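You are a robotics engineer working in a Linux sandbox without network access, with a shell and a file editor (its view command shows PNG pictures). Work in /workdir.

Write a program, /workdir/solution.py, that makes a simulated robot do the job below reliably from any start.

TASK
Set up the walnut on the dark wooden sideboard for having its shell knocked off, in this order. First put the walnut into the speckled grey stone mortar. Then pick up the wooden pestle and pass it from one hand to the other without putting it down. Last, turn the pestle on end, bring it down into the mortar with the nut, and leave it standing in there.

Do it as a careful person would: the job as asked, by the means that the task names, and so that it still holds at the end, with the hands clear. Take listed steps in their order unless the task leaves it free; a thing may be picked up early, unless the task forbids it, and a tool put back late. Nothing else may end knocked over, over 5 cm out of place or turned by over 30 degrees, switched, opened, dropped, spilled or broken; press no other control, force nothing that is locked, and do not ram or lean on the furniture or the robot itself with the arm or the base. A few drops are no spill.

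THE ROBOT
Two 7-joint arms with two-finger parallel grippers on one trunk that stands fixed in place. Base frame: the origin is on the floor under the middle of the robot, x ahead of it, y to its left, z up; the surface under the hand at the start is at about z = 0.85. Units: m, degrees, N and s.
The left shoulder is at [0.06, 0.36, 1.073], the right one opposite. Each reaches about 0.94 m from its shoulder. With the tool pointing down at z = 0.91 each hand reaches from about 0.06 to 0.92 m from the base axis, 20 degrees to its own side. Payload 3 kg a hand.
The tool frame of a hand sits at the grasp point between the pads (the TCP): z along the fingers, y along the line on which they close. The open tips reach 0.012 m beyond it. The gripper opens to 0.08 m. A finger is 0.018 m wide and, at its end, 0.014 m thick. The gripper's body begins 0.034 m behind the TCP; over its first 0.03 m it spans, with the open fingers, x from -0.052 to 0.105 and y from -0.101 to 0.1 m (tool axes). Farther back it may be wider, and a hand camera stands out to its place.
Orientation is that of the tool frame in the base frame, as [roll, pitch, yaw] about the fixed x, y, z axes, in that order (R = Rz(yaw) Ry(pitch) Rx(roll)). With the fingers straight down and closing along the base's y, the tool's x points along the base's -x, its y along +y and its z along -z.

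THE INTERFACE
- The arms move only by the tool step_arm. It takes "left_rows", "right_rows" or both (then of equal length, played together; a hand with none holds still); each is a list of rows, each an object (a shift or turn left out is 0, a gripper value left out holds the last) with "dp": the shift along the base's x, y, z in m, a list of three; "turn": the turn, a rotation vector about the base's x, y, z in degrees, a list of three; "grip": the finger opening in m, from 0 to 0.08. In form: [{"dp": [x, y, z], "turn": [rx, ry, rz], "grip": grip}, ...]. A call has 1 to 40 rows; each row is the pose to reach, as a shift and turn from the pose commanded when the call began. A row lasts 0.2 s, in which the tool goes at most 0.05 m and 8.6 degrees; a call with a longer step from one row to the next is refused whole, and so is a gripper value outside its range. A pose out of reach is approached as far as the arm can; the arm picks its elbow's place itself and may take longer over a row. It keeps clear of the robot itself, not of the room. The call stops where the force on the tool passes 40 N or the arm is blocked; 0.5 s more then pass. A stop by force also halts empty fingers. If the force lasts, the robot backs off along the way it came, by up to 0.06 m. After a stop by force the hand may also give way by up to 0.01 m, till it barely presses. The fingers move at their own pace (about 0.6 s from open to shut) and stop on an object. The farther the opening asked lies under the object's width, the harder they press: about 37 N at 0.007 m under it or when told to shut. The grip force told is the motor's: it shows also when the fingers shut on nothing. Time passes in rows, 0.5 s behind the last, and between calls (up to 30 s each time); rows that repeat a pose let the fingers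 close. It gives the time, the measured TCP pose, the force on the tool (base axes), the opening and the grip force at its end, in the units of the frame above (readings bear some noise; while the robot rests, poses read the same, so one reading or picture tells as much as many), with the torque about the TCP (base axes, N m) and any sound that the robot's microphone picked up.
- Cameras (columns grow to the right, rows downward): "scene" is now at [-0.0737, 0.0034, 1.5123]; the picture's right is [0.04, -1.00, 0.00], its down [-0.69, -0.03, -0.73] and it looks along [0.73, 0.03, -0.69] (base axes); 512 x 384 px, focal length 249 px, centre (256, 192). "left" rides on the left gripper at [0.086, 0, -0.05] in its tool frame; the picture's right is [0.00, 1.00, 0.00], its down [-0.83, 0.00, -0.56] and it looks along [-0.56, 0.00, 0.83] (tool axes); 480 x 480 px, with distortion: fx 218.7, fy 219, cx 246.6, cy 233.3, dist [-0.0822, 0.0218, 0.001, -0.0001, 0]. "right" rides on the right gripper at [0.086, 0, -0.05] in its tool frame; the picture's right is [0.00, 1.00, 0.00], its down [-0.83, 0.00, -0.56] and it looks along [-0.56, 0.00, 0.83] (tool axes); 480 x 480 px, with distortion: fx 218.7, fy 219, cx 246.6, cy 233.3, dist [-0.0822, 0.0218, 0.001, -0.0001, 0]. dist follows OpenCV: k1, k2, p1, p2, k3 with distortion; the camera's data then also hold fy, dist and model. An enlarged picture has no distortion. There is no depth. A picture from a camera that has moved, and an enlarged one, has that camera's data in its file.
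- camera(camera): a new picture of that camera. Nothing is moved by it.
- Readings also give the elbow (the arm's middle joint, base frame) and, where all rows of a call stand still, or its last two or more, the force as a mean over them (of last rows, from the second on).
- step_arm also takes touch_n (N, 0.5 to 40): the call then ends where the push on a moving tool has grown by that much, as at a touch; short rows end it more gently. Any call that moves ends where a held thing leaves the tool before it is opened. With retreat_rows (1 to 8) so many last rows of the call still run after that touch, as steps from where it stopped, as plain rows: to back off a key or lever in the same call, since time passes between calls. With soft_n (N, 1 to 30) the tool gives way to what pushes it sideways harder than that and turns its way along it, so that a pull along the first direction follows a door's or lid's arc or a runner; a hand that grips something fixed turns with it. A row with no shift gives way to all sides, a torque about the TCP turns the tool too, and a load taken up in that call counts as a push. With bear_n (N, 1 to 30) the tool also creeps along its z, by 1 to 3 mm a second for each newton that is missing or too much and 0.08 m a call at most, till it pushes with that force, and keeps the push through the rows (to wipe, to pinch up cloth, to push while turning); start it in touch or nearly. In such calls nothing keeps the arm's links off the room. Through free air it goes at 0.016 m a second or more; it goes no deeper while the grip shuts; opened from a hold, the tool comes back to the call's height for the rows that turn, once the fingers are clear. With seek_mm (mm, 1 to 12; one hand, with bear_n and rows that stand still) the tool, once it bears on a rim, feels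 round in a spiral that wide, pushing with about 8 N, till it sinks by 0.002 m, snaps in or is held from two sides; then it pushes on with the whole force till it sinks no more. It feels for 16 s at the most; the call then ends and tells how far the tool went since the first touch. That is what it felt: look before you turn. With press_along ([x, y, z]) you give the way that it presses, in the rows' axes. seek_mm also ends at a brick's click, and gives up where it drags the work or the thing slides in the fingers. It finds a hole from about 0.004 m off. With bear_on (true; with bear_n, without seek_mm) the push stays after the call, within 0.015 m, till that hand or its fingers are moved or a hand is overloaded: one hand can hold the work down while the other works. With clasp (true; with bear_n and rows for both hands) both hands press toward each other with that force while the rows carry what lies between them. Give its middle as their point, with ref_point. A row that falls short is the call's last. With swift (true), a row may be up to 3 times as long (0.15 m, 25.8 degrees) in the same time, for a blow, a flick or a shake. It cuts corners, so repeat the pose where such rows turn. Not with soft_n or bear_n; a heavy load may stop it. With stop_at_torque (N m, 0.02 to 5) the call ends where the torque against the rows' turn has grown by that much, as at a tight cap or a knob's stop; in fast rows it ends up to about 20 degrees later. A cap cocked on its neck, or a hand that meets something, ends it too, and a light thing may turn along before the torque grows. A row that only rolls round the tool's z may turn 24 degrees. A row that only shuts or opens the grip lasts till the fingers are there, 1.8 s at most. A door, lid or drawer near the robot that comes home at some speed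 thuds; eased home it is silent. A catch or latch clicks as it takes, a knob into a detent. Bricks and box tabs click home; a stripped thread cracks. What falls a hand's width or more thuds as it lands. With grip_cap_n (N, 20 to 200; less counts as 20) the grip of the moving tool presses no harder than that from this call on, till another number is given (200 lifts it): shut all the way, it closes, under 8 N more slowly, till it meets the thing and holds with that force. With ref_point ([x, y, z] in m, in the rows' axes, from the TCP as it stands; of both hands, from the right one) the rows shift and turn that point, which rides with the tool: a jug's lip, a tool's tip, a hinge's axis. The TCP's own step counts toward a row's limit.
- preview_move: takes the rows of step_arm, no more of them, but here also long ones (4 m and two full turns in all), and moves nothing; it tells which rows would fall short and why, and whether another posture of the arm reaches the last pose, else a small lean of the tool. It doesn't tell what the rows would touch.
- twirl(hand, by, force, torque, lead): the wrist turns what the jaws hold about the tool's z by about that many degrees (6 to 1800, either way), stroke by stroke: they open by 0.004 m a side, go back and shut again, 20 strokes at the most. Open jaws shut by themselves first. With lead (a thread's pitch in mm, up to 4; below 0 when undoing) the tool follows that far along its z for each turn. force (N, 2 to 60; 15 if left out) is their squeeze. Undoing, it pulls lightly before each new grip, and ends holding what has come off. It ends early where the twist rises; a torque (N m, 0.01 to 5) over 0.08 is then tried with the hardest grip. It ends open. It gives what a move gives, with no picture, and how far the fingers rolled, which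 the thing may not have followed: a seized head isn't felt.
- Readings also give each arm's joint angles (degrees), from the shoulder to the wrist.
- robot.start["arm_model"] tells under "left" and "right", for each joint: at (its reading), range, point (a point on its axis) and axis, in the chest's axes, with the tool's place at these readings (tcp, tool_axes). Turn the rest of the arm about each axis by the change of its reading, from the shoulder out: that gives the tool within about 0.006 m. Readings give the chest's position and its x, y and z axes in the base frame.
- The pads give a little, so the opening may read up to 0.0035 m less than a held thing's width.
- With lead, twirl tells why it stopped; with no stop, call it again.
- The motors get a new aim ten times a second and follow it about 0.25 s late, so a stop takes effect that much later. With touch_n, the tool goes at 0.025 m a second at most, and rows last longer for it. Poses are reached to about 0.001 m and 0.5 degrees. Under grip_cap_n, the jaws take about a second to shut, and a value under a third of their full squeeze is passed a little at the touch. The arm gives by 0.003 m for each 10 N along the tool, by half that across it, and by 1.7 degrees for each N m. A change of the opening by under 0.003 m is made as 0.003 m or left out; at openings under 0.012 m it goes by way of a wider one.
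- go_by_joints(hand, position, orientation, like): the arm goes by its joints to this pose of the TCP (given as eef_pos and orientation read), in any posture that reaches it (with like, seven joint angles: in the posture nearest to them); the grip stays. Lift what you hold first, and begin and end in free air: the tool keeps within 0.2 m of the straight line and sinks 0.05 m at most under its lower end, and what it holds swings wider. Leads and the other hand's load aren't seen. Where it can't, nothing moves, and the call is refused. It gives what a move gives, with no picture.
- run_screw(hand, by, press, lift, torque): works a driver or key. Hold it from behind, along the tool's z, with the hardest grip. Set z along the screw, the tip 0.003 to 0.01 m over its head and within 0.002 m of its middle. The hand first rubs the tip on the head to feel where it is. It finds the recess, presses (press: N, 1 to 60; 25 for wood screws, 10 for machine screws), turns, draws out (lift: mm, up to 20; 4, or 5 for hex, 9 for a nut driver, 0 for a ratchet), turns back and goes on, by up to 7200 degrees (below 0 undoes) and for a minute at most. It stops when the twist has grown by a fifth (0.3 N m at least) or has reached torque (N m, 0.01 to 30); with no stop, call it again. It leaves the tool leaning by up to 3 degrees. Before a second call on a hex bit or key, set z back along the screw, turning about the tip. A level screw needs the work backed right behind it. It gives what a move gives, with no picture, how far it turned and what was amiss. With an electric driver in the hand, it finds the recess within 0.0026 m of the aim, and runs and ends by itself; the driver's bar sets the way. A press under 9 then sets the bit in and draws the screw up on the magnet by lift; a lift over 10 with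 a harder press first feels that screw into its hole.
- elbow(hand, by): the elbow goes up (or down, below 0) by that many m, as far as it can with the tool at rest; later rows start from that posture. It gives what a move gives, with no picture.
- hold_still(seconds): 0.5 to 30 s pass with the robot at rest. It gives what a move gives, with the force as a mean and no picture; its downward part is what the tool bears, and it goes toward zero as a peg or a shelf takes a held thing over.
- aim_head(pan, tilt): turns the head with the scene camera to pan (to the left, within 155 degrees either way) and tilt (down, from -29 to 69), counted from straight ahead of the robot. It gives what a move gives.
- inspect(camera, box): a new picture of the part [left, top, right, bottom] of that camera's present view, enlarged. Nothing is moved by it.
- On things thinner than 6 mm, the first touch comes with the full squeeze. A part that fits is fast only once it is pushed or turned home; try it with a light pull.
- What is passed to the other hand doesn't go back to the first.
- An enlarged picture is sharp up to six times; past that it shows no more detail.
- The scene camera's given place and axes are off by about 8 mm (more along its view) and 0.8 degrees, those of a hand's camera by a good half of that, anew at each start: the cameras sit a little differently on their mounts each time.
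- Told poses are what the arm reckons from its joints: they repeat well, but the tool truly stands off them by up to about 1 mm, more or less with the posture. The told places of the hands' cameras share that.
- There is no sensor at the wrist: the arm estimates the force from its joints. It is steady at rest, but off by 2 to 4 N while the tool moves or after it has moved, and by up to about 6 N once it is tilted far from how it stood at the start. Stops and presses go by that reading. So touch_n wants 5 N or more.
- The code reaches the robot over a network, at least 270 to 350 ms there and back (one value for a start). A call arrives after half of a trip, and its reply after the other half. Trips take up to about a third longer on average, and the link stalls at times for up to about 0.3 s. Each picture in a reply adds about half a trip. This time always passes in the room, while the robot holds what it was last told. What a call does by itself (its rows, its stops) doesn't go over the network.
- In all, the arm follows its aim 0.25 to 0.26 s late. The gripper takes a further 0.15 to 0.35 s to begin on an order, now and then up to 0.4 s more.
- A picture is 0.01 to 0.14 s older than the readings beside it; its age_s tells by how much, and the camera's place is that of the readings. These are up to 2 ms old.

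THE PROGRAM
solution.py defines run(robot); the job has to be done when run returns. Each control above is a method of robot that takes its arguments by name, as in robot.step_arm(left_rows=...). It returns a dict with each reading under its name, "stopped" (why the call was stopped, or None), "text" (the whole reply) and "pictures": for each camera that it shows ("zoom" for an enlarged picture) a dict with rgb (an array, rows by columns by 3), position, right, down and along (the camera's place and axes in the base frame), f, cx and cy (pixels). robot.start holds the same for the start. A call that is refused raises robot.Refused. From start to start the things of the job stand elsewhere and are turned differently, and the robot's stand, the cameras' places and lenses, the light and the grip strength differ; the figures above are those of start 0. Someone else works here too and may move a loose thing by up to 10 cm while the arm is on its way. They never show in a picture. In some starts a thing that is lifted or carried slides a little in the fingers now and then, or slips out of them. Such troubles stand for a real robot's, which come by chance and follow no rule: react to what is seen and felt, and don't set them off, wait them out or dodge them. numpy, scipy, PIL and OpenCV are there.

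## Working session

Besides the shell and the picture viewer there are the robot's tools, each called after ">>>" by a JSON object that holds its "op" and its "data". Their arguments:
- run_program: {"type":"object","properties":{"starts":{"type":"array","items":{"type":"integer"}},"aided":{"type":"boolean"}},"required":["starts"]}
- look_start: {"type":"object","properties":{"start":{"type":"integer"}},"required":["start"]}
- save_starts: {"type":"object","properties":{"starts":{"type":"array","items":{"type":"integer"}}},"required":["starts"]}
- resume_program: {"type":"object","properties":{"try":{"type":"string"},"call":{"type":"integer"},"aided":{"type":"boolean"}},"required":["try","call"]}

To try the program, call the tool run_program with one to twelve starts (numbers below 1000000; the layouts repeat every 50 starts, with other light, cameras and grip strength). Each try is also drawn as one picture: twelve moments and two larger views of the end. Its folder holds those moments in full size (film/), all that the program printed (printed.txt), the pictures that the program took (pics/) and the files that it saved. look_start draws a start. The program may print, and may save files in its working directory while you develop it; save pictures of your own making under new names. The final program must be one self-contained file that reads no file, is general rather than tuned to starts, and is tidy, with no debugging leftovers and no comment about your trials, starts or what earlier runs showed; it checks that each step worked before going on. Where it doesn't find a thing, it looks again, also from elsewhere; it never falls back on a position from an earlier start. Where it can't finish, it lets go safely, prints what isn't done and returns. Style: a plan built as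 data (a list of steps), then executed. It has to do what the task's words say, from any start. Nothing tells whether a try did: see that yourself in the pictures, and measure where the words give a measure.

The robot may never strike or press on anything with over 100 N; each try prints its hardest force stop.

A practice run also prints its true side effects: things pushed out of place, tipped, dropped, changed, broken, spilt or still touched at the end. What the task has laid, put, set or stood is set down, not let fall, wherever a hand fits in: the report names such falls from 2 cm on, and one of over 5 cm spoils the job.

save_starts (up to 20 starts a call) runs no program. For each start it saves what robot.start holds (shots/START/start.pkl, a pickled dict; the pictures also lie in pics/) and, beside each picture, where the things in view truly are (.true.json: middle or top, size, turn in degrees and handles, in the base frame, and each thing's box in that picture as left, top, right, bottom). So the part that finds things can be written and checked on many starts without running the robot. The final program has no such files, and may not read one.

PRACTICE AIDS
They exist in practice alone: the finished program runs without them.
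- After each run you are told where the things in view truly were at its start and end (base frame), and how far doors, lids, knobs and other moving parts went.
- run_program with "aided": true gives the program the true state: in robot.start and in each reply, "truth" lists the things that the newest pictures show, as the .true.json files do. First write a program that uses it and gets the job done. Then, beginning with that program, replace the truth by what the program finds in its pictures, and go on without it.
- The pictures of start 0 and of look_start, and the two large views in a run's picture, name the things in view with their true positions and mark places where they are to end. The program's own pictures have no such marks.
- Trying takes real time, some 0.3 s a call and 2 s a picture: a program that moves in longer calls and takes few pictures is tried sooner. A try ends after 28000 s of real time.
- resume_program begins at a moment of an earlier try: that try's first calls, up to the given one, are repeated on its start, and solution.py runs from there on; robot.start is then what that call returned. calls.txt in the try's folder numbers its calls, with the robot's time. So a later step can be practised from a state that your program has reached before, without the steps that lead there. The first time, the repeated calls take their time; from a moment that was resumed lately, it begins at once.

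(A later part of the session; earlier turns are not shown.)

```bash
cd /workdir && sed -n 1,520p solution.py
```

```text
"""Walnut into the mortar, pestle from hand to hand, pestle stood in the mortar.

The job is the list PLAN at the end of this file. Things are found with the two
hand cameras, and every move is first played through on a model of the arm and
of the room. Lengths are in metres, angles in degrees, places in the base frame.
"""
from collections import namedtuple
from functools import lru_cache
from itertools import product

import cv2
import numpy as np
from scipy import ndimage
from scipy.spatial.distance import cdist
from scipy.spatial.transform import Rotation

# ------------------------------------------------------------------ shapes

X, Y, Z = np.eye(3)
CIRCLE = np.array([(np.cos(a), np.sin(a), 0) for a in np.radians(np.arange(0, 360, 15))])
TOP = 0.85                      # height of the sideboard's top
TOP_DEPTH = 0.48                # from its back edge to its front edge
TOP_FREE = 0.67                 # from the record player to its right end
RIM, FLOOR = TOP + 0.09, TOP + 0.024    # heights of the mortar's rim and floor
RIM_INNER, RIM_OUTER = 0.05, 0.065
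CAMERA, CAMERA_AXIS = np.array([0.086, 0, -0.05]), np.array([-0.56, 0, 0.83])     # in a hand's tool frame

# Outlines as (place along the axis, radius); a pestle's axis points to its head.
PROFILE = {
    "walnut": [(-0.016 * np.cos(a), 0.0168 * np.sin(a)) for a in np.linspace(0, np.pi, 13)],
    "pestle": [(-0.074, 0), (-0.074, 0.0095), (-0.067, 0.0135), (-0.043, 0.0102), (0.006, 0.0122),
               (0.049, 0.018), (0.063, 0.018), (0.074, 0.0105), (0.074, 0)],
    "mortar": [(-0.045, 0), (-0.045, 0.041), (-0.025, 0.0484), (-0.002, 0.0625), (0.045, 0.065), (0.045, 0)],
    "tin": [(0.012, 0), (0.012, 0.043), (0.015, 0.043), (0.015, 0)],
    "block": [(-0.005, 0), (-0.005, 0.027), (0.022, 0.027), (0.022, 0)],
}
MIDDLE = {"walnut": TOP + 0.0155, "pestle": TOP + 0.016, "mortar": TOP + 0.045,
          "tin": TOP + 0.015, "block": TOP + 0.022}

# ---------------------------------------------------------------- geometry

Thing = namedtuple("Thing", "centre axis")
Pose = namedtuple("Pose", "p R")


def unit(v):
    v = np.asarray(v, float)
    return v / np.maximum(np.linalg.norm(v, axis=-1, keepdims=True), 1e-12)


def length(v):
    return np.linalg.norm(v, axis=-1)


def flat(v):
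    return np.asarray(v, float) * [1, 1, 0]


def at_height(point, z):
    return flat(point) + z * Z


def turn(axis, angle):
    return Rotation.from_rotvec(unit(axis) * angle, degrees=True).as_matrix()


def turn_between(first, second):
    """Rotation vector that takes one orientation to the other."""
    return Rotation.from_matrix(second @ first.T).as_rotvec(degrees=True)


def angle_between(a, b):
    return float(np.degrees(np.arccos(np.clip(unit(a) @ unit(b), -1, 1))))


def swing(a, b):
    """Smallest rotation that takes direction a to direction b."""
    return turn(np.cross(a, b), angle_between(a, b))


def frame(z, x):
    """Orientation with this z axis and its x axis as near to x as can be."""
    z = unit(z)
    x = unit(x - z * (x @ z))
    return np.stack([x, np.cross(z, x), z], axis=1)


def to_base(pose, thing):
    return Thing(pose.p + pose.R @ thing.centre, pose.R @ thing.axis)


def to_tool(pose, thing):
    return Thing((thing.centre - pose.p) @ pose.R, thing.axis @ pose.R)


def apart(first, second):
    """How far a thing's ends have gone, at most."""
    return length(first.centre - second.centre) + 0.07 * length(first.axis - second.axis)


def shifted(pose, shift):
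    return Pose(pose.p + shift, pose.R)


def backed(pose, distance):
    """The pose drawn back along the fingers."""
    return shifted(pose, -distance * pose.R[:, 2])


def radius_at(name, along):
    """A thing's radius at this place along its axis."""
    return np.interp(along, *np.transpose(PROFILE[name][1:-1]))


def beads(thing, half, count=7):
    """Points along a thing's axis."""
    return thing.centre + np.linspace(-half, half, count)[:, None] * thing.axis


def hand_boxes(opening):
    """The gripper as boxes (low corner, high corner) in its tool frame; fingers first."""
    half = opening / 2
    boxes = []
    for width, inner, outer, back, tip in ((0.009, 0, 0.014, -0.006, 0.012),
                                           (0.01, 0.009, 0.021, -0.016, -0.006),
                                           (0.0105, 0.012, 0.026, -0.034, -0.016)):
        boxes.append([(-width, half + inner, back), (width, half + outer, tip)])
        boxes.append([(-width, -half - outer, back), (width, -half - inner, tip)])
    boxes += [[(-0.021, -0.102, -0.07), (0.021, 0.102, -0.034)],
              [(-0.026, -0.104, -0.125), (0.026, 0.102, -0.07)],
              [(-0.052, -0.017, -0.082), (-0.02, 0.017, -0.044)],
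              [(0.02, -0.008, -0.098), (0.075, 0.008, -0.066)],
              [(0.07, -0.015, -0.083), (0.106, 0.015, -0.047)]]
    return np.array(boxes)


class Board:
    """The sideboard's top: x runs from its back edge into the wall, y along it to the left."""

    def __init__(self, origin, toward_wall):
        self.origin = origin
        self.axes = frame(Z, toward_wall)

    def local(self, points):
        return (points - self.origin) @ self.axes

    def place(self, x, y, z=TOP):
        return self.origin + np.stack(np.broadcast_arrays(x, y, z), axis=-1) @ self.axes.T

    def inset(self, points, wall=0):
        """How far points lie within the free top, whose corner by the record player is the origin."""
        x, y, _ = np.moveaxis(self.local(points), -1, 0)
        return np.minimum.reduce([wall - x, x + TOP_DEPTH, -y, y + TOP_FREE])


# ---------------------------------------------------------------- pictures

def sample(image, pixels, outside=0.0):
    """Values of a one-channel image at (column, row) positions."""
    return ndimage.map_coordinates(image, [pixels[..., 1], pixels[..., 0]], order=1, cval=outside)


def fill(mask, pixels):
    """Paint the convex hull of the pixel positions into the mask."""
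    hull = cv2.convexHull(np.round(np.clip(pixels, -9000, 9000) * 16).astype(np.int32).reshape(-1, 2))
    cv2.fillConvexPoly(mask, hull, 1, shift=4)


class View:
    """A hand camera's picture with its geometry."""

    def __init__(self, picture, pose, opening, mount_error):
        self.rgb = cv2.GaussianBlur(np.asarray(picture["rgb"], np.float32), (0, 0), 0.8) + 4
        self.shape = self.rgb.shape[:2]
        self.hands = [(pose, opening)]                      # those that may be in the way
        self.position = np.array(picture["position"]) + pose.R @ mount_error[:3]
        told = np.array([picture["right"], picture["down"], picture["along"]]).T
        self.axes = turn(told[:, 2], mount_error[3]) @ told
        self.focal = np.array([picture["f"], picture.get("fy", picture["f"])])
        self.middle = np.array([picture["cx"], picture["cy"]]) - 0.5
        self.radial = np.array(picture.get("dist", (0, 0)))[:2]
        self.covered = np.zeros(self.shape, np.uint8)       # by what the hand carries

    def _distortion(self, xy):
        r2 = np.minimum((xy ** 2).sum(-1, keepdims=True), 9)
        return 1 + self.radial[0] * r2 + self.radial[1] * r2 ** 2

    def project(self, points):
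        local = (points - self.position) @ self.axes
        xy = local[..., :2] / np.maximum(local[..., 2:], 1e-3)
        return self.middle + self.focal * xy * self._distortion(xy)

    def on_level(self, pixels, z):
        """Where the rays through these pixels meet a height."""
        seen = xy = (pixels - self.middle) / self.focal
        for _ in range(6):
            xy = seen / self._distortion(xy)
        rays = np.concatenate([xy, np.ones_like(xy[..., :1])], axis=-1) @ self.axes.T
        return self.position + rays * (z - self.position[2]) / np.minimum(rays[..., 2:], -1e-3)

    def scale(self, point):
        """Pixels a metre at this point."""
        return self.focal[0] / max((point - self.position) @ self.axes[:, 2], 0.02)

    def shows(self, points):
        """Which points lie in the picture and not behind a hand or its load."""
        pixels = self.project(points)
        shown = ((pixels > 3) & (pixels < np.array(self.shape[::-1]) - 4)).all(-1)
        for pose, opening in self.hands:
            eye = (self.position - pose.p) @ pose.R
            rays = ((points - self.position) @ pose.R)[..., None, None, :] + 1e-9
            crossings = (hand_boxes(opening)[:8] + [[-0.0008], [0.0008]] - eye) / rays
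            enter, leave = crossings.min(-2).max(-1), crossings.max(-2).min(-1)
            shown &= ~((enter < np.minimum(leave, 0.97)) & (leave > 0)).any(-1)
        return shown & (sample(self.covered, pixels) == 0)

    def balance(self, top_points):
        """Colour maps that don't depend on the light, with the dark wood at these points as reference."""
        pixels = self.project(top_points[self.shows(top_points)]).astype(int)
        wood = self.rgb[pixels[:, 1], pixels[:, 0]] if len(pixels) > 20 else self.rgb.reshape(-1, 3)
        red, green, blue = np.moveaxis(self.rgb / np.median(wood, axis=0) * [1.5, 1, 0.72], 2, 0)
        self.bright = green
        self.pale = (0.3 - (red - blue) / (red + blue)) / 0.14
        self.grey = np.clip(self.pale, 0, 1)
        self.tan = np.maximum(green - 1.15 * blue, 0)
        self.yellow = (blue < 0.475 * green) & (self.tan > 0.8)


def strongest_fall(image, pixels, normals, reach):
    """Along each normal: how far away the image falls most steeply, and by how much."""
    reach = int(np.ceil(reach))
    steps = np.arange(-reach - 4, reach + 5)
    profiles = sample(image, pixels[:, None] + steps[:, None] * normals[:, None], np.nan)
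    falls = np.nan_to_num(ndimage.correlate1d(profiles, [0.2, 0.4, 0.4, 0, -0.4, -0.4, -0.2], axis=1))
    best = np.argmax((falls * (1 - 0.4 * (steps / reach) ** 2))[:, 4:-4], axis=1) + 4
    before, peak, after = (falls[np.arange(len(best)), best + k] for k in (-1, 0, 1))
    fraction = 0.5 * (after - before) / np.maximum(2 * peak - before - after, 1e-9)
    return steps[best] + np.clip(fraction, -1, 1), peak


def robust_step(slopes, misses, weights, spread):
    """Least-squares change of the parameters, in which far-off misses count little."""
    step, trust = np.zeros(slopes.shape[1]), np.ones(len(misses))
    for _ in range(6):
        weighted = slopes.T * (weights * trust)
        step = np.linalg.solve(weighted @ slopes + 0.05 * np.eye(len(step)), weighted @ misses)
        trust = 1 / (1 + ((misses - slopes @ step) / spread) ** 2) ** 2
    return step


def pad_edges(opening):
    """Points on the outline of the dark finger pads with their ways along it and outward (tool frame)."""
    half, rows = opening / 2, []
    for side, t in product((-1, 1), np.linspace(0.15, 0.85, 8)):
        across = side * (half + 0.002 + 0.0065 * t)
        rows += [[(0.00875, across, 0.0097), Y, Z],
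                 [(-0.00875, across, -0.0056), Y, -X],
                 [(0.00875, side * (half + 0.0093), -0.005 + 0.014 * t), Z, side * Y]]
    return np.moveaxis(np.array(rows), 1, 0)


def find_mount_error(picture, pose, opening):
    """Shift (tool frame) and roll of a hand camera from its told place, and how well the pads fit it."""
    points, along, outward = pad_edges(opening) @ pose.R.T
    points = points + pose.p
    view = View(picture, pose, opening, np.zeros(4))
    dark = -np.log(view.rgb.mean(2))
    sideways, depths = np.arange(-0.014, 0.0141, 0.0007), np.arange(-0.024, 0.0241, 0.002)
    shifts = np.array(list(product(sideways, sideways, depths))) @ view.axes.T
    inside, outside = (sample(dark, view.project(points + step * outward - shifts[:, None]))
                       for step in (-0.001, 0.001))
    error = np.append(shifts[np.argmax(np.clip(inside - outside, -0.5, 0.5).mean(1))] @ pose.R, 0)
    nudges = np.diag([0.001, 0.001, 0.001, 0.5])
    for _ in range(3):
        view = View(picture, pose, opening, error)
        pixels = view.project(points)
        tangents = unit(view.project(points + 0.001 * along) - pixels)
        normals = view.project(points + 0.001 * outward) - pixels
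        normals = unit(normals - tangents * (normals * tangents).sum(1, keepdims=True))
        misses, falls = strongest_fall(dark, pixels, normals, 4)
        slopes = np.stack([((View(picture, pose, opening, error + nudge).project(points) - pixels) * normals).sum(1)
                           for nudge in nudges], axis=1)
        error = error + nudges @ robust_step(slopes, misses, np.clip(falls / 0.4, 0, 1), 2.5)
    return error, np.mean((np.abs(misses) < 2) & (falls > 0.2))


# ---------------------------------------------------------- finding things

def surface(name, thing, spacing=0.004, around=48):
    """Grid of points on a thing: along its outline by round its axis."""
    corners = np.array(PROFILE[name], float)
    rings = np.concatenate([np.linspace(a, b, int(length(b - a) / spacing) + 1, endpoint=False)
                            for a, b in zip(corners, corners[1:])] + [corners[-1:]])
    axes = frame(thing.axis, X if abs(thing.axis[0]) < 0.7 else Y)
    angles = np.linspace(0, 2 * np.pi, around + 1)[:, None]
    circle = np.cos(angles) * axes[:, 0] + np.sin(angles) * axes[:, 1]
    return thing.centre + rings[:, :1, None] * thing.axis + rings[:, 1:, None] * circle


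def silhouette(view, name, thing):
    mask = np.zeros(view.shape, np.uint8)
    pixels = view.project(surface(name, thing, spacing=1, around=24))
    for i in range(len(pixels) - 1):
        fill(mask, pixels[i:i + 2])
    return mask


def outline(view, name, thing):
    """Visible points on the thing that form its outline, and the outward normals in the picture."""
    points = surface(name, thing)
    pixels = view.project(points)
    a, b = pixels[1:, 1:] - pixels[:-1, :-1], pixels[1:, :-1] - pixels[:-1, 1:]
    facing = a[..., 0] * b[..., 1] > a[..., 1] * b[..., 0]
    i, j = np.nonzero(facing != np.roll(facing, 1, axis=1))
    k, m = np.nonzero(facing[1:] != facing[:-1])
    first = np.concatenate([points[i, j], points[k + 1, m]])
    second = np.concatenate([points[i + 1, j], points[k + 1, m + 1]])
    middles = (first + second) / 2
    normals = unit(view.project(second) - view.project(first))[:, ::-1] * [1, -1]
    mask = silhouette(view, name, thing).astype(float)
    fall = sum(side * sample(mask, view.project(middles) - 2.5 * side * normals) for side in (1, -1))
    keep = (np.abs(fall) > 0.7) & view.shows(middles)
    return middles[keep], (normals * np.sign(fall)[:, None])[keep]


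def slides(*directions):
    return [(0.001 * unit(d), np.zeros(3)) for d in directions]


def turns(*axes):
    return [(np.zeros(3), 0.015 * unit(a)) for a in axes]


def resting(name):
    """The ways in which a thing can move while it rests on the top."""
    return slides(X, Y) + (turns(Z) if name == "pestle" else [])


def fit(views, name, thing, freedoms, reach=0.008, board=None, images=None):
    """Move a thing's outline onto the edges in the views; gives the thing and the share that matches.

    With a board, only the outline that stands against its top counts. The thing is
    brighter than what surrounds it in the images.
    """
    images = images or [np.clip(v.pale, -0.4, 1.3) if name == "mortar" else np.log(v.tan + 0.15) for v in views]
    shifts, spins = np.moveaxis(np.array(freedoms), 1, 0)
    for share in (1, 0.8, 0.5, 0.3, 0.2, 0):
        slopes, misses, falls, spreads = [], [], [], []
        for view, image in zip(views, images):
            points, normals = outline(view, name, thing)
            if board is not None:
                keep = board.local(view.on_level(view.project(points), TOP))[:, 0] < -0.012
                points, normals = points[keep], normals[keep]
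            pixels, scale = view.project(points), view.scale(thing.centre)
            span, leeway = max(3, share * reach * scale), max(2, 0.0018 * scale)
            miss, fall = strongest_fall(image, pixels, normals, span)
            moved = points + shifts[:, None] + np.cross(spins[:, None], points - thing.centre)
            slopes.append(((view.project(moved) - pixels) * normals).sum(-1).T / leeway)
            misses.append(miss / leeway)
            falls.append(fall)
            spreads.append(np.full(len(miss), max(2.5, 0.5 * span) / leeway))
        slopes, misses, falls, spreads = map(np.concatenate, (slopes, misses, falls, spreads))
        if len(misses) < 12:
            return thing, 0.0
        step = robust_step(slopes, misses, np.clip(falls / 0.1, 0, 4), spreads)
        thing = Thing(thing.centre + step @ shifts, Rotation.from_rotvec(step @ spins).apply(thing.axis))
    return thing, float(np.mean((np.abs(misses - slopes @ step) < 1) & (falls > 0.15)))


def better(*finds):
    return max(finds, key=lambda find: find[1])


def find_board(views):
    """The sideboard, from the line where its top meets the wall and from the record player's tone arm."""
    along, angles, places = np.arange(-0.15, 0.3, 0.005), np.arange(-14, 14.1, 0.25), np.arange(0.6, 1.05, 0.002)
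    x = places[:, None] - np.tan(np.radians(angles))[:, None, None] * along
    edge = np.stack(np.broadcast_arrays(x, along, TOP), axis=-1)
    score = 0
    for view in views:
        wall = view.grey * np.clip(view.bright / 1.5, 0, 1)
        beyond, before = (sample(wall, view.project(edge + step * X), np.nan) for step in (0.009, -0.009))
        score = score + np.nan_to_num(beyond - before).mean(-1) / len(views)
    i, j = np.unravel_index(np.argmax(score), score.shape)
    if score[i, j] < 0.1:
        return None
    board = Board(places[j] * X, turn(Z, angles[i]) @ X)

    along = np.arange(0.1, 0.75, 0.002)
    rod = board.place(np.arange(-0.37, -0.21, 0.005), along[:, None], TOP + 0.119)
    score = 0
    for view in views:
        white = view.grey * np.clip(view.bright / 2, 0, 1)
        right, on, left = (sample(white, view.project(rod + step * Y), np.nan) for step in (-0.018, 0, 0.018))
        score = np.maximum(score, np.nan_to_num(on - np.maximum(left, right)).mean(-1))
    if score.max() < 0.35:
        return None
    return Board(board.place(0, along[np.argmax(score)] - 0.05, 0), board.axes[:, 0])


def find_mortar(view, board):
    """The mortar is where grey speckles fill its shape and end round it; gives it and a quality."""
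    shade = np.log(view.bright)
    speckles = cv2.medianBlur(np.abs(shade - cv2.GaussianBlur(shade, (0, 0), 3)).astype(np.float32), 5)
    stone = view.grey * np.clip((cv2.blur(speckles, (5, 5)) - 0.035) / 0.035, 0, 1)
    places = board.place(np.arange(-TOP_DEPTH + 0.03, -0.055, 0.008)[:, None],
                         np.arange(-TOP_FREE + 0.02, -0.04, 0.008), MIDDLE["mortar"]).reshape(-1, 1, 3)
    body = np.concatenate([radius * CIRCLE[::2] + z * Z for radius, z in
                           ((0.037, -0.035), (0.055, 0.005), (0.058, 0.045), (0.03, 0.045))])
    seen = view.shows(places + body)
    within, beyond = (sample(stone, view.project(places + size * body)) * seen for size in (1, 1.7))
    score = (within - 0.5 * beyond).sum(1) / np.maximum(seen.sum(1), 0.6 * len(body))
    best = None, 0.0
    for _ in range(3):
        if score.max() > 0.4:
            guess = Thing(places[np.argmax(score), 0], Z)
            mortar, edges = fit([view], "mortar", guess, resting("mortar"), 0.012, board)
            best = better(best, (mortar, edges * min(1, score.max() / 0.6)))
            score[length(places[:, 0] - guess.centre) < 0.025] = 0
    return best


def blobs(view, board, mask):
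    """Patches of the mask that lie on the sideboard in full view, each as a mask and its pixels."""
    square = np.ones((3, 3), np.uint8)
    mask = cv2.morphologyEx(mask.astype(np.uint8), cv2.MORPH_CLOSE, square)
    mask = cv2.morphologyEx(ndimage.binary_fill_holes(mask).astype(np.uint8), cv2.MORPH_OPEN, square)
    count, labels, stats, middles = cv2.connectedComponentsWithStats(mask)
    for label in range(1, count):
        place = view.on_level(middles[label], MIDDLE["pestle"])
        if stats[label, cv2.CC_STAT_AREA] >= 25 and board.inset(place) > -0.012:
            patch = labels == label
            fringe = patch & ~ndimage.binary_erosion(patch)
            if view.shows(view.on_level(np.argwhere(fringe)[:, ::-1], TOP)).mean() > 0.96:
                yield patch, np.argwhere(patch)[:, ::-1].astype(float)


def overlap(a, b):
    return np.logical_and(a, b).sum() / max(np.logical_or(a, b).sum(), 1)


def match_blob(view, name, mask, pixels):
    """Best place of a lying thing to explain a patch, and how well the two overlap."""
    level = MIDDLE[name] + (0 if name == "pestle" else np.mean(PROFILE[name], axis=0)[0])
    spots = view.on_level(pixels, level)
    guesses = [Thing(at_height(view.on_level(pixels.mean(0), level), MIDDLE[name]), Z)]
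    if name == "pestle":
        axis = np.linalg.eigh(np.cov(spots.T))[1][:, -1]
        along = (spots - spots.mean(0)) @ axis
        centre = spots.mean(0) + axis * (along.min() + along.max()) / 2
        guesses = [Thing(centre, unit(side * axis + 0.045 * Z)) for side in (1, -1)]
    best = None, 0.0
    for thing in guesses:
        if overlap(silhouette(view, name, thing), mask) > 0.35:
            thing, edges = fit([view], name, thing, resting(name))
            match = overlap(silhouette(view, name, thing), mask) * (0.6 + 0.4 * edges)
            best = better(best, (thing, match))
    return best


def find_things(view, board, wanted):
    """Those of the wanted things that this view shows well on the sideboard: name -> (thing, quality)."""
    found = {}
    taken = np.zeros(view.shape, np.uint8)
    mortar, quality = find_mortar(view, board)
    if quality > 0.6:
        found["mortar"] = mortar, quality
        taken |= silhouette(view, "mortar", mortar)
    for names, masks in ((["tin"], [view.yellow, view.tan > 0.8]),
                         (["pestle", "block", "walnut"], [view.tan > level for level in (0.2, 0.29, 0.38, 0.48)])):
        options = [(name, mask, *match_blob(view, name, mask, pixels))
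                   for whole in masks for mask, pixels in blobs(view, board, whole & (taken == 0))
                   for name in names if name in wanted]
        for name, mask, thing, match in sorted(options, key=lambda option: -option[3]):
            enough = 0.62 if name in ("walnut", "pestle") else 0.5
            if match > enough and name not in found and taken[mask].mean() < 0.3:
                found[name] = thing, match
                taken |= cv2.dilate(silhouette(view, name, thing), np.ones((5, 5), np.uint8))
    return found


def coloured_in_mortar(view, mortar):
    """Mask of what is not grey within the mortar's opening."""
    opening = np.zeros(view.shape, np.uint8)
    fill(opening, view.project(at_height(mortar.centre, RIM) + 0.048 * CIRCLE))
    return (cv2.blur(view.grey, (3, 3)) < 0.3) & (opening > view.covered)


def find_nut_in_mortar(views, mortar):
    """The walnut as a coloured disc on the mortar's floor, or None."""
    view, steps = views[-1], np.arange(-0.028, 0.029, 0.002)
    places = np.array([at_height(mortar.centre, FLOOR) + (x, y, 0.0155)
                       for x, y in product(steps, steps) if np.hypot(x, y) < 0.028])
    disc = np.concatenate([r * CIRCLE for r in (0.005, 0.01, 0.014)]) @ frame(places[0] - view.position, X).T
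    score = sample(coloured_in_mortar(view, mortar).astype(float), view.project(places[:, None] + disc)).mean(1)
    if score.max() < 0.4:
        return None
    guess = Thing(places[score > score.max() - 0.02].mean(0), Z)
    nut, quality = fit([view], "walnut", guess, resting("walnut"), 0.005, images=[-view.pale])
    return nut if quality > 0.4 else None


def find_pestle_in_mortar(views, mortar):
    """The pestle with its head on the mortar's floor, upright or leaning on the rim; or None."""
    floor = at_height(mortar.centre, FLOOR)
    masks = [coloured_in_mortar(view, mortar) | (view.tan > 0.3) for view in views]

    def match(thing):
        inner = [silhouette(view, "pestle", thing) for view in views]
        outer = [cv2.dilate(shape, np.ones((9, 9), np.uint8)) > shape for shape in inner]
        return sum(2 * mask[shape > 0].sum() - int(shape.sum()) - mask[fringe].sum()
                   for mask, shape, fringe in zip(masks, inner, outer))
    guesses, stances = [], ((0.007, 0), (0.017, 0), (0.018, 19), (0.005, 28), (-0.022, 31), (-0.015, 40), (-0.03, 49))
    for way, (aside, lean) in product(CIRCLE, stances):
        up = turn(np.cross(Z, way), lean) @ Z
        guesses.append(Thing(floor + aside * way + 0.075 * up, -up))
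    fits = [fit(views, "pestle", guess, slides(X, Y) + turns(X, Y)) for guess in sorted(guesses, key=match)[-4:]]
    return better((None, 0), *((thing, edges * max(match(thing), 1)) for thing, edges in fits if edges > 0.4))[0]
```

```bash
cd /workdir && sed -n 520,1030p solution.py
```

```text
def find_held_pestle(views, pose, hold):
    """The pestle in a hand, where it may have slid along the pads or swung between them; or None.

    The farther it is from how it was held, the better it has to match.
    """
    before = to_base(pose, hold)
    fits = [fit(views, "pestle", before, slides(X, Y, Z))]
    for angle in (0, -8, 8, -18, 18, -30, 30):
        guess = to_base(Pose(pose.p, pose.R @ turn(Y, angle)), hold)
        pivots = [(np.cross(spin, guess.centre - pose.p), spin)
                  for _, spin in turns(pose.R[:, 1], np.cross(pose.R[:, 1], guess.axis))]
        fits.append(fit(views, "pestle", guess, slides(X, Y, Z) + pivots))
    return better((None, 0.25), *((pestle, quality * (1 - 0.04 * angle_between(pestle.axis, before.axis) ** 0.5))
                                  for pestle, quality in fits
                                  if length(np.cross(pestle.centre - pose.p, pestle.axis)) < 0.016))[0]


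def register(view, mortar, board):
    """Correct the place of a far camera a little, so that it sees the mortar where close views saw it."""
    seen, quality = fit([view], "mortar", mortar, slides(*view.axes.T[:2]), 0.01, board)
    if quality > 0.5 and apart(seen, mortar) < 0.009:
        view.position = view.position + mortar.centre - seen.centre
    return view


# ------------------------------------------------- models of arm and room

Posture = namedtuple("Posture", "angles tool points axes")
Balls = namedtuple("Balls", "centres radii")

# What stands fixed, as boxes in the sideboard's frame.
FIXTURES = np.array([[(0.005, -2, 0), (1, 2, 3)],                       # wall
                     [(-0.02, -2, 0), (1, 0.01 - TOP_FREE, 3)],         # door frame
                     [(-0.21, -2, TOP + 0.66), (1, 2, 3)],              # shelf
                     [(-0.11, -2, TOP + 0.54), (1, 2, 3)],              # its brackets
                     [(-0.475, 0, 0), (-0.117, 0.42, TOP + 0.11)],      # record player
                     [(-0.42, 0.025, 0), (-0.14, 0.4, TOP + 0.135)],    # its tone arm and platter
                     [(-0.022, -0.08, 0), (1, -0.02, TOP + 0.145)]])    # its plug and lead
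# Half length and radius of a cylinder round each loose thing.
BULK = {"walnut": (0.016, 0.018), "pestle": (0.074, 0.018), "mortar": (0.045, RIM_OUTER),
        "tin": (0.015, 0.045), "block": (0.023, 0.034)}


class Arm:
    """An arm's joints. Like the robot, it follows poses with as little joint motion as it can."""

    def __init__(self, model, chest, inward):
        self.rest, self.limits = np.array(model["at"]), np.array(model["range"])
        self.limits[0], self.limits[2] = (-100, 110), (-80, 80)     # keeps the elbow up
        self.limits[3, 0] = 34                                      # and short of straight
        self.points = chest.p + np.array(model["point"]) @ chest.R.T
        self.axes = unit(model["axis"]) @ chest.R.T
        self.crosses = np.cross(np.eye(3), self.axes[:, None])
        self.tool = Pose(chest.p + chest.R @ model["tcp"], chest.R @ np.array(model["tool_axes"]).T)
        self.inward = inward

    def posture(self, angles):
        change = np.radians(angles - self.rest)[:, None, None]
        spins = np.eye(3) + np.sin(change) * self.crosses + (1 - np.cos(change)) * (self.crosses @ self.crosses)
        rotation, shift, points, axes = np.eye(3), np.zeros(3), [], []
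        for point, axis, spin in zip(self.points, self.axes, spins):
            points.append(rotation @ point + shift)
            axes.append(rotation @ axis)
            rotation = rotation @ spin
            shift = points[-1] - rotation @ point
        tool = Pose(rotation @ self.tool.p + shift, rotation @ self.tool.R)
        return Posture(angles, tool, np.array(points), np.array(axes))

    def leeway(self, posture):
        """Degrees from the nearest joint limit."""
        return min((posture.angles - self.limits[:, 0]).min(), (self.limits[:, 1] - posture.angles).min())

    def follow(self, posture, poses):
        """The postures along these poses, or None if the arm can't get through."""
        postures, least = [], min(2, self.leeway(posture) - 1)
        for pose in poses:
            for _ in range(8):
                twist = 0.5 * np.cross(posture.tool.R.T, pose.R.T).sum(0)
                miss = np.concatenate([pose.p - posture.tool.p, 0.3 * twist])
                if length(miss) < 0.0004:
                    break
                rates = np.vstack([np.cross(posture.axes, posture.tool.p - posture.points).T, 0.3 * posture.axes.T])
                step = rates.T @ np.linalg.solve(rates @ rates.T + 5e-5 * np.eye(6), miss)
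                posture = self.posture(posture.angles + np.degrees(step))
            if length(miss) >= 0.0004 or self.leeway(posture) < least:
                return None
            postures.append(posture)
        return postures

    def links(self, posture):
        """Balls that cover elbow, forearm and wrist."""
        elbow, wrist = posture.points[3:5]
        back = posture.axes[4] * np.sign(posture.axes[4] @ (elbow - wrist))
        forearm = np.array([(0.38, 0, 0.07), (0.3, 0, 0.065), (0.22, 0, 0.065), (0.14, 0.06, 0.05),
                            (0.07, 0.08, 0.05), (0, 0.075, 0.062), (0, 0, 0.058)])
        flange = np.array([(0, 0, -0.15, 0.05), (0, 0, -0.2, 0.05), (0, 0, -0.25, 0.055),
                           (0.04, 0.06, -0.13, 0.033), (0.04, -0.06, -0.13, 0.033)])
        return Balls(np.vstack([elbow, wrist + forearm[:, :2] @ [back, self.inward * posture.axes[5]],
                                posture.tool.p + flange[:, :3] @ posture.tool.R.T]),
                     np.concatenate([[0.09], forearm[:, 2], flange[:, 3]]))


@lru_cache(maxsize=64)
def hand_points(opening):
    """Points along all edges of the gripper (tool frame)."""
    edges = []
    for box, corner, axis in product(hand_boxes(opening), product((0, 1), repeat=3), range(3)):
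        if corner[axis] == 0:
            start, span = box[corner, range(3)], (box[1] - box[0]) * np.eye(3)[axis]
            edges.append(np.linspace(start, start + span, int(length(span) / 0.012) + 2))
    return np.unique(np.concatenate(edges).round(5), axis=0)


def box_distance(points, boxes):
    gaps = np.maximum(boxes[:, 0] - points[:, None], points[:, None] - boxes[:, 1])
    return (length(np.maximum(gaps, 0)) + np.minimum(gaps.max(-1), 0)).min(-1)


def over_top(points):
    """The top's height is known well, so the space over it counts ten times as much as other space."""
    return 10 * (points[:, 2].min() - TOP - 0.001)


class Room:
    """The sideboard, and where the loose things on it were last seen."""

    def __init__(self):
        self.board = None
        self.things = {}

    def distance(self, points, without=()):
        """From points to the nearest obstacle other than the sideboard's top."""
        nearest = box_distance(self.board.local(points), FIXTURES) if self.board else np.ones(len(points))
        for name, thing in self.things.items():
            if name not in without:
                along = (points - thing.centre) @ thing.axis
                across = length(points - thing.centre - along[:, None] * thing.axis)
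                gaps = np.stack([np.abs(along), across], axis=-1) - BULK[name]
                if name == "mortar":
                    gaps[:, 1] = np.maximum(across - radius_at(name, along), RIM_INNER - across)
                nearest = np.minimum(nearest, length(np.maximum(gaps, 0)) + np.minimum(gaps.max(-1), 0))
        return nearest

    def top_points(self):
        """Points spread over the free top; before it is found, over the space in front of the robot."""
        if self.board is None:
            return np.array(list(product(np.arange(0.45, 0.76, 0.02), np.arange(-0.15, 0.26, 0.02), [TOP])))
        return self.board.place(np.arange(0.02 - TOP_DEPTH, -0.01, 0.02)[:, None],
                                np.arange(0.02 - TOP_FREE, -0.01, 0.02)).reshape(-1, 3)

    def in_mortar(self, name):
        if name == "mortar" or not {name, "mortar"} <= set(self.things):
            return False
        return length(flat(self.things[name].centre - self.things["mortar"].centre)) < RIM_INNER

    def lean(self):
        """How far from upright the pestle is; 90 if it isn't in the mortar."""
        return angle_between(self.things["pestle"].axis, -Z) if self.in_mortar("pestle") else 90


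# ------------------------------------------------------------ planning moves

def path(start, goal, step=0.035, long_way=False):
    """Poses at even steps to the goal; the roll about the fingers may go the long way round."""
    tilt = swing(start.R[:, 2], goal.R[:, 2])
    roll = turn_between(tilt @ start.R, goal.R) @ goal.R[:, 2]
    roll -= 360 * np.sign(roll) * long_way
    tilt = turn_between(np.eye(3), tilt)
    count = int(max(length(goal.p - start.p), 0.006 * np.hypot(length(tilt), roll)) / step) + 1
    shares = np.arange(1, count + 1)[:, None] / count
    tilts, rolls = (Rotation.from_rotvec(shares * whole, degrees=True).as_matrix() for whole in (tilt, roll * Z))
    return [Pose(*pair) for pair in zip(start.p + shares * (goal.p - start.p), tilts @ start.R @ rolls)]


def routes(start, goal, step):
    """Ways to the goal: the straight one, then ever higher ones, then those that keep nearer to the robot.

    A way that is lower than the goal climbs to it only near its end.
    """
    for long_way in (False, True):
        if start.p[2] > TOP + 0.04:
            yield path(start, goal, step, long_way)
        for back, height in product((0, 0.06, 0.15), TOP + np.array([0.045, 0.085, 0.135, 0.19, 0.25, 0.32])):
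            depth, level = max(start.p[0], goal.p[0]) - back, max(start.p[2], height)
            up, over = (Pose(np.array([min(end.p[0], depth), end.p[1], max(end.p[2], height)]), end.R)
                        for end in (start, goal))
            if height > min(start.p[2], goal.p[2]) - 0.02:
                across = [Pose(at_height(p, min(p[2], level)), R) for p, R in path(up, over, step, long_way)]
                climbs = [over.p[2] - 0.6 * max(length(flat(goal.p - pose.p)) - 0.11, 0) for pose in [up] + across]
                across = [Pose(at_height(p, max(p[2], z)), R) for (p, R), z in zip([up] + across, climbs)]
                yield path(start, across[0], 0.6 * step) + across[1:] + path(over, goal, step)


def through(poses, step):
    return [pose for start, goal in zip(poses, poses[1:]) for pose in path(start, goal, step)]


def held(slant, along, depth, aside=0):
    """A thing between the pads (tool frame).

    Its axis slants by so much from the fingers toward the camera; it is gripped at
    this place along its axis, which lies so far beyond the TCP and, till the fingers
    shut, so far aside.
    """
    axis = turn(Y, slant) @ Z
    return Thing(depth * Z + aside * Y - along * axis, axis)


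def raked(along, gap, depth):
    """The four ways in which a thing may lie along both fingers, so far before them (tool frame)."""
    return [Thing(np.array([side * gap, -end * along, depth]), end * Y) for side, end in product((1, -1), repeat=2)]


def pose_for(hold, thing, across):
    """The hand's pose that has a held thing at this place, with the fingers closing along `across`.

    Where the thing lies along both fingers as before a rake, `across` is the tool's x instead.
    """
    rotation = frame(thing.axis, across) @ frame(hold.axis, Y if abs(hold.axis[1]) < 0.7 else X).T
    return Pose(thing.centre - rotation @ hold.centre, rotation)


def around(axis, every):
    """Directions at right angles to an axis, from a level one on."""
    level = np.cross(axis, Z if abs(axis[2]) < 0.9 else X)
    return [turn(axis, angle) @ unit(level) for angle in np.arange(0, 360, every)]


def hover(pose):
    """Where the hand waits before it goes in to a pose: drawn back, and above all loose things."""
    back = backed(pose, 0.1 if pose.p[2] < TOP + 0.05 else 0.07)
    return Pose(at_height(back.p, max(back.p[2], RIM + 0.045)), pose.R)


def facing(place, heading, lean):
    """A pose with the fingers down and leaning toward the heading, and the camera behind them."""
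    return Pose(np.array(place), turn(Z, heading) @ turn(Y, -lean) @ frame(-Z, -X))


def looking_at(target, heading, lean, distance):
    """A pose as `facing` gives it, in which the hand's camera is aimed at the target from so far off."""
    rotation = facing(target, heading, lean).R
    return Pose(target - rotation @ (CAMERA + distance * CAMERA_AXIS), rotation)


def reach_into(mortar, rotation, opening):
    """The lowest pose with the fingers through the middle of the mortar's opening."""
    points = hand_points(opening) @ rotation.T
    middle = -0.032 * flat(rotation[:, 2])
    across = length(flat(points) - middle)
    over_rim = (across > RIM_INNER) & (across < RIM_OUTER + 0.008)
    return Pose(at_height(mortar.centre - middle, RIM + 0.0025 - points[over_rim, 2].min()), rotation)


def penalty(have, want):
    """Nothing where there is as much as wanted, rising to 1 where there is none."""
    return max(0.0, 1 - have / want) ** 2


# ------------------------------------------------------------------ the hands

class Setback(Exception):
    """A step didn't work out; its text says what was seen or felt."""


class Impasse(Setback):
    """A setback that is likely to come again, so that only a few more attempts are worth it."""


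# One way to do something: how the thing is held, the hand's roll about it, the poses to go through
# and, once it has been tried on the model, the hand and its first posture.
Option = namedtuple("Option", "cost hold across poses hand posture", defaults=(None, None))


def cheapest(options):
    return min(filter(None, options), key=lambda option: option.cost, default=None)


class Hand:
    """One arm with its gripper and camera: plans its moves, makes them and checks them."""

    def __init__(self, robot, readings, room, side):
        self.robot, self.readings, self.room, self.side = robot, readings, room, side
        self.outward = 1 if side == "left" else -1
        chest = Pose(np.array(readings["chest position"]), np.array(readings["chest axes"]).T)
        self.arm = Arm(readings["arm_model"][side], chest, -self.outward)
        self.rest = facing((0.42, 0.52 * self.outward, TOP + 0.3), 0, 0)
        self.parked = self.arm.follow(self.posture, path(self.pose, self.rest))[-1]
        self.other = None
        self.load, self.hold = None, None       # what it carries, and how (tool frame)
        self.way_out = []                       # poses that lead back into free air
        self.came_from = self.pose              # where its last big turn began
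        self.missed = []                        # poses that it has failed to get to
        self.mount_error, self.mount_quality = np.zeros(4), 0.0

    @property
    def pose(self):
        angles = self.readings[f"{self.side}_orientation"]
        return Pose(np.array(self.readings[f"{self.side}_eef_pos"]),
                    Rotation.from_euler("xyz", angles, degrees=True).as_matrix())

    @property
    def opening(self):
        return float(self.readings[f"{self.side}_opening"])

    @property
    def posture(self):
        return self.arm.posture(np.array(self.readings[f"{self.side}_joint angles"]))

    def clearances(self, postures, opening, without, other):
        """Free space round the arm, the hand and its load in each posture, given the other arm's posture."""
        other_links, other_boxes = self.other.arm.links(other), hand_boxes(self.other.opening)
        for posture in postures:
            links, tool = self.arm.links(posture), posture.tool
            points = tool.p + hand_points(opening) @ tool.R.T
            centres, radii = np.vstack([links.centres, points]), np.append(links.radii, np.zeros(len(points)))
            if self.load:
                half, radius = BULK[self.load]
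                load = beads(to_base(tool, self.hold), half - radius)
                centres, radii = np.vstack([centres, load]), np.append(radii, np.full(len(load), radius))
                points = np.vstack([points, load - 0.006 * Z])
            distances = np.minimum.reduce([self.room.distance(centres, without),
                                           box_distance((centres - other.tool.p) @ other.tool.R, other_boxes),
                                           (cdist(centres, other_links.centres) - other_links.radii).min(-1)])
            yield min((distances - radii).min(), (links.centres[:, 2] - links.radii).min() - TOP, over_top(points))

    def route(self, goal, opening, then=()):
        """A free way to the goal from which the arm can go on through further poses, or None.

        A load is carried low and over the top, so that it comes to no harm if it slips.
        """
        start, best = self.posture, (None, -np.inf)
        for poses in routes(self.pose, goal, 0.035):
            postures = self.arm.follow(start, poses + through([goal, *then], 0.035))
            if not postures:
                continue
            postures = [start] + postures[:len(poses)]
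            places = np.array([posture.tool.p for posture in postures])
            spaces = np.array(list(self.clearances(postures, opening, (), self.other.posture)))
            near_ends = [spaces[end] - 0.003 + 0.1 * length(flat(places - places[end])) for end in (0, -1)]
            spare = (spaces - np.minimum(np.minimum(*near_ends), 0.018 if self.load else 0.03)).min()
            if self.load:
                insets = self.room.board.inset(places, wall=1)
                spare = min(spare, 0.2 * (insets.min() + 0.005 - min(0.1, insets[0], insets[-1])))
            if spare >= 0:
                return poses
            if spaces.min() >= min(0.01, spaces[0] - 0.003, max(spaces[-1] - 0.003, 0.003)):
                best = better(best, (poses, spare))
        return best[0]

    def rehearse(self, option, opening, without, other, least_space):
        """The option with the cost of its nearness to joint limits and obstacles added; None if it can't be done."""
        first, last = option.poses[0], option.poses[-1]
        points = last.p + hand_points(opening) @ last.R.T
        if min(self.room.distance(points, without).min(), over_top(points)) < least_space:
            return None
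        for long_way in (False, True):
            postures = self.arm.follow(self.posture, path(self.pose, first, 0.12, long_way) + option.poses[1:])
            if postures:
                postures = postures[-len(option.poses):]
                space = min(self.clearances(postures, opening, without, other))
                leeway = min(map(self.arm.leeway, postures))
                motion = np.abs(postures[0].angles - self.posture.angles).max()
                misses = sum(length(pose.p - last.p) < 0.06 and length(turn_between(pose.R, last.R)) < 12
                             for pose in self.missed)
                if space >= least_space:
                    strain = 4 * penalty(space, 0.035) + 2 * penalty(leeway, 20) + motion / 600 + 3 * misses
                    return option._replace(cost=option.cost + strain, hand=self, posture=postures[0])
        return None

    def choose(self, options, opening, without=(), other=None, routed=False, least_space=0.006):
        """The cheapest option that can be done, or None. The other arm counts as parked unless given."""
        best = None
        for option in sorted(options, key=lambda option: option.cost):
            if option.cost >= (best.cost if best else np.inf) - 0.2:
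                break
            option = self.rehearse(option, opening, without, other or self.other.parked, least_space)
            if cheapest([best, option]) is not best and (
                    not routed or self.route(option.poses[0], opening, option.poses[1:])):
                best = option
        return best

    def _step(self, rows, **limits):
        self.readings.update(self.robot.step_arm(**{f"{self.side}_rows": rows}, **limits))
        self.check_load()
        self.other.check_load()
        return self.readings["stopped"]

    def squeezes(self):
        return self.readings[f"{self.side}_gripper_force"] > 6

    def check_load(self):
        if self.load and not self.squeezes():
            name, self.load = self.load, None
            raise Setback(f"the {name} has left the {self.side} hand")

    def follow(self, poses, opening=None, **limits):
        """Go through the poses; tells whether the robot stopped the hand on the way."""
        grip = {} if opening is None else {"grip": opening}
        while poses:
            start, rows = self.pose, []
            for pose in poses[:40]:
                twist = turn_between(start.R, pose.R)
                if length(twist) > 140:
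                    break
                rows.append({"dp": (pose.p - start.p).tolist(), "turn": twist.tolist(), **grip})
            goal, poses = poses[len(rows) - 1], poses[len(rows):]
            if self._step(rows, **limits):
                return True
            if length(goal.p - self.pose.p) > 0.006 or length(turn_between(goal.R, self.pose.R)) > 2.5:
                self.missed.append(goal)
                raise Setback(f"the {self.side} hand fell short of its goal")
        return False

    def travel(self, goal, opening=None, then=()):
        """Go to a pose through free air. Where there is no way, one remedy after another is tried."""
        remedies = [self.go_back, self.raise_elbow, self.unwind]
        if not self.other.load and goal is not self.rest:
            remedies.insert(0, self.other.park)
        while not (poses := self.route(goal, opening or self.opening, then)):
            if not remedies:
                raise Setback(f"the {self.side} hand has no free way")
            remedies.pop(0)()
        if length(turn_between(self.pose.R, goal.R)) > 30:
            self.came_from = self.pose
        if self.follow(poses, opening):
            raise Setback(f"the {self.side} hand was stopped on its way")

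    def go_back(self):
        """Undo the last big turn of the hand, above all loose things."""
        place = at_height(self.came_from.p, max(self.came_from.p[2], TOP + 0.2))
        self.follow(self.route(Pose(place, self.came_from.R), self.opening))

    def unwind(self):
        """Take the empty hand to its rest by the joints, which also leads out of a twisted posture."""
        postures = map(self.arm.posture, np.linspace(self.posture.angles, self.parked.angles, 20))
        if not self.load and min(self.clearances(postures, self.opening, (), self.other.posture)) > 0.05:
            angles = Rotation.from_matrix(self.rest.R).as_euler("xyz", degrees=True)
            self.readings.update(self.robot.go_by_joints(hand=self.side, position=self.rest.p.tolist(),
                                                         orientation=angles.tolist(), like=self.parked.angles.tolist()))

    def feel(self, goals, force=10):
        """Go slowly in straight lines; tells whether the hand touched something first."""
        return self.follow(through([self.pose, *goals], 0.005), touch_n=force)

    def edge_in(self, *goals):
        self.way_out.insert(0, self.pose)
        if self.feel(goals):
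            self.missed.append(goals[-1])
            raise Setback(f"the {self.side} hand touched something on its way in")

    def glide(self, *goals):
        """Go in straight lines through space that is known to be free."""
        if self.follow(through([self.pose, *goals], 0.018)):
            raise Setback(f"the {self.side} hand was stopped on its way")

    def back_out(self):
        goals, self.way_out = self.way_out, []
        self.glide(*goals)

    def raise_elbow(self):
        if abs(self.posture.angles[2]) > 25:
            self.readings.update(self.robot.elbow(hand=self.side, by=0.1))

    def is_parked(self):
        return length(self.rest.p - self.pose.p) < 0.02

    def park(self):
        if not self.is_parked():
            self.travel(self.rest)
            if not self.other.load:
                self.raise_elbow()

    def open(self, opening):
        self.load = None
        self._step([{"grip": opening}])

    def shut_on(self, name, hold):
        """Close the fingers to well under the thing's width, and check that they have it."""
        before, width = self.opening, RIM_OUTER - RIM_INNER
        if name != "mortar":
            hold, width = Thing(hold.centre * [1, 0, 1], hold.axis), 2 * radius_at(name, -hold.centre @ hold.axis)
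        self._step([{"grip": width - 0.007}])
        if abs(self.opening - width) > 0.0055 or not self.squeezes():
            width = self.opening
            self.open(min(before, 0.08))
            raise Setback(f"the {self.side} fingers shut to {1000 * width:.0f} mm, which is not the {name}")
        self.load, self.hold = name, hold
        self.room.things.pop(name, None)

    def look(self):
        """Take a picture; with the fingers wide open it also shows how the camera sits on its mount."""
        picture = self.robot.camera(camera=self.side)["pictures"][self.side]
        if self.opening > 0.078 and self.mount_quality < 0.95:
            error, quality = find_mount_error(picture, self.pose, 0.08)
            if quality > max(0.5, self.mount_quality):
                self.mount_error, self.mount_quality = error, quality
        view = View(picture, self.pose, self.opening, self.mount_error)
        view.balance(self.room.top_points())
        return view

    def past_load(self, view):
        """The view with what this hand carries masked out."""
        shape = silhouette(view, self.load, to_base(self.pose, self.hold))
        view.covered = cv2.dilate(shape, np.ones((7, 7), np.uint8))
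        return view


# -------------------------------------------------------------------- the job
```

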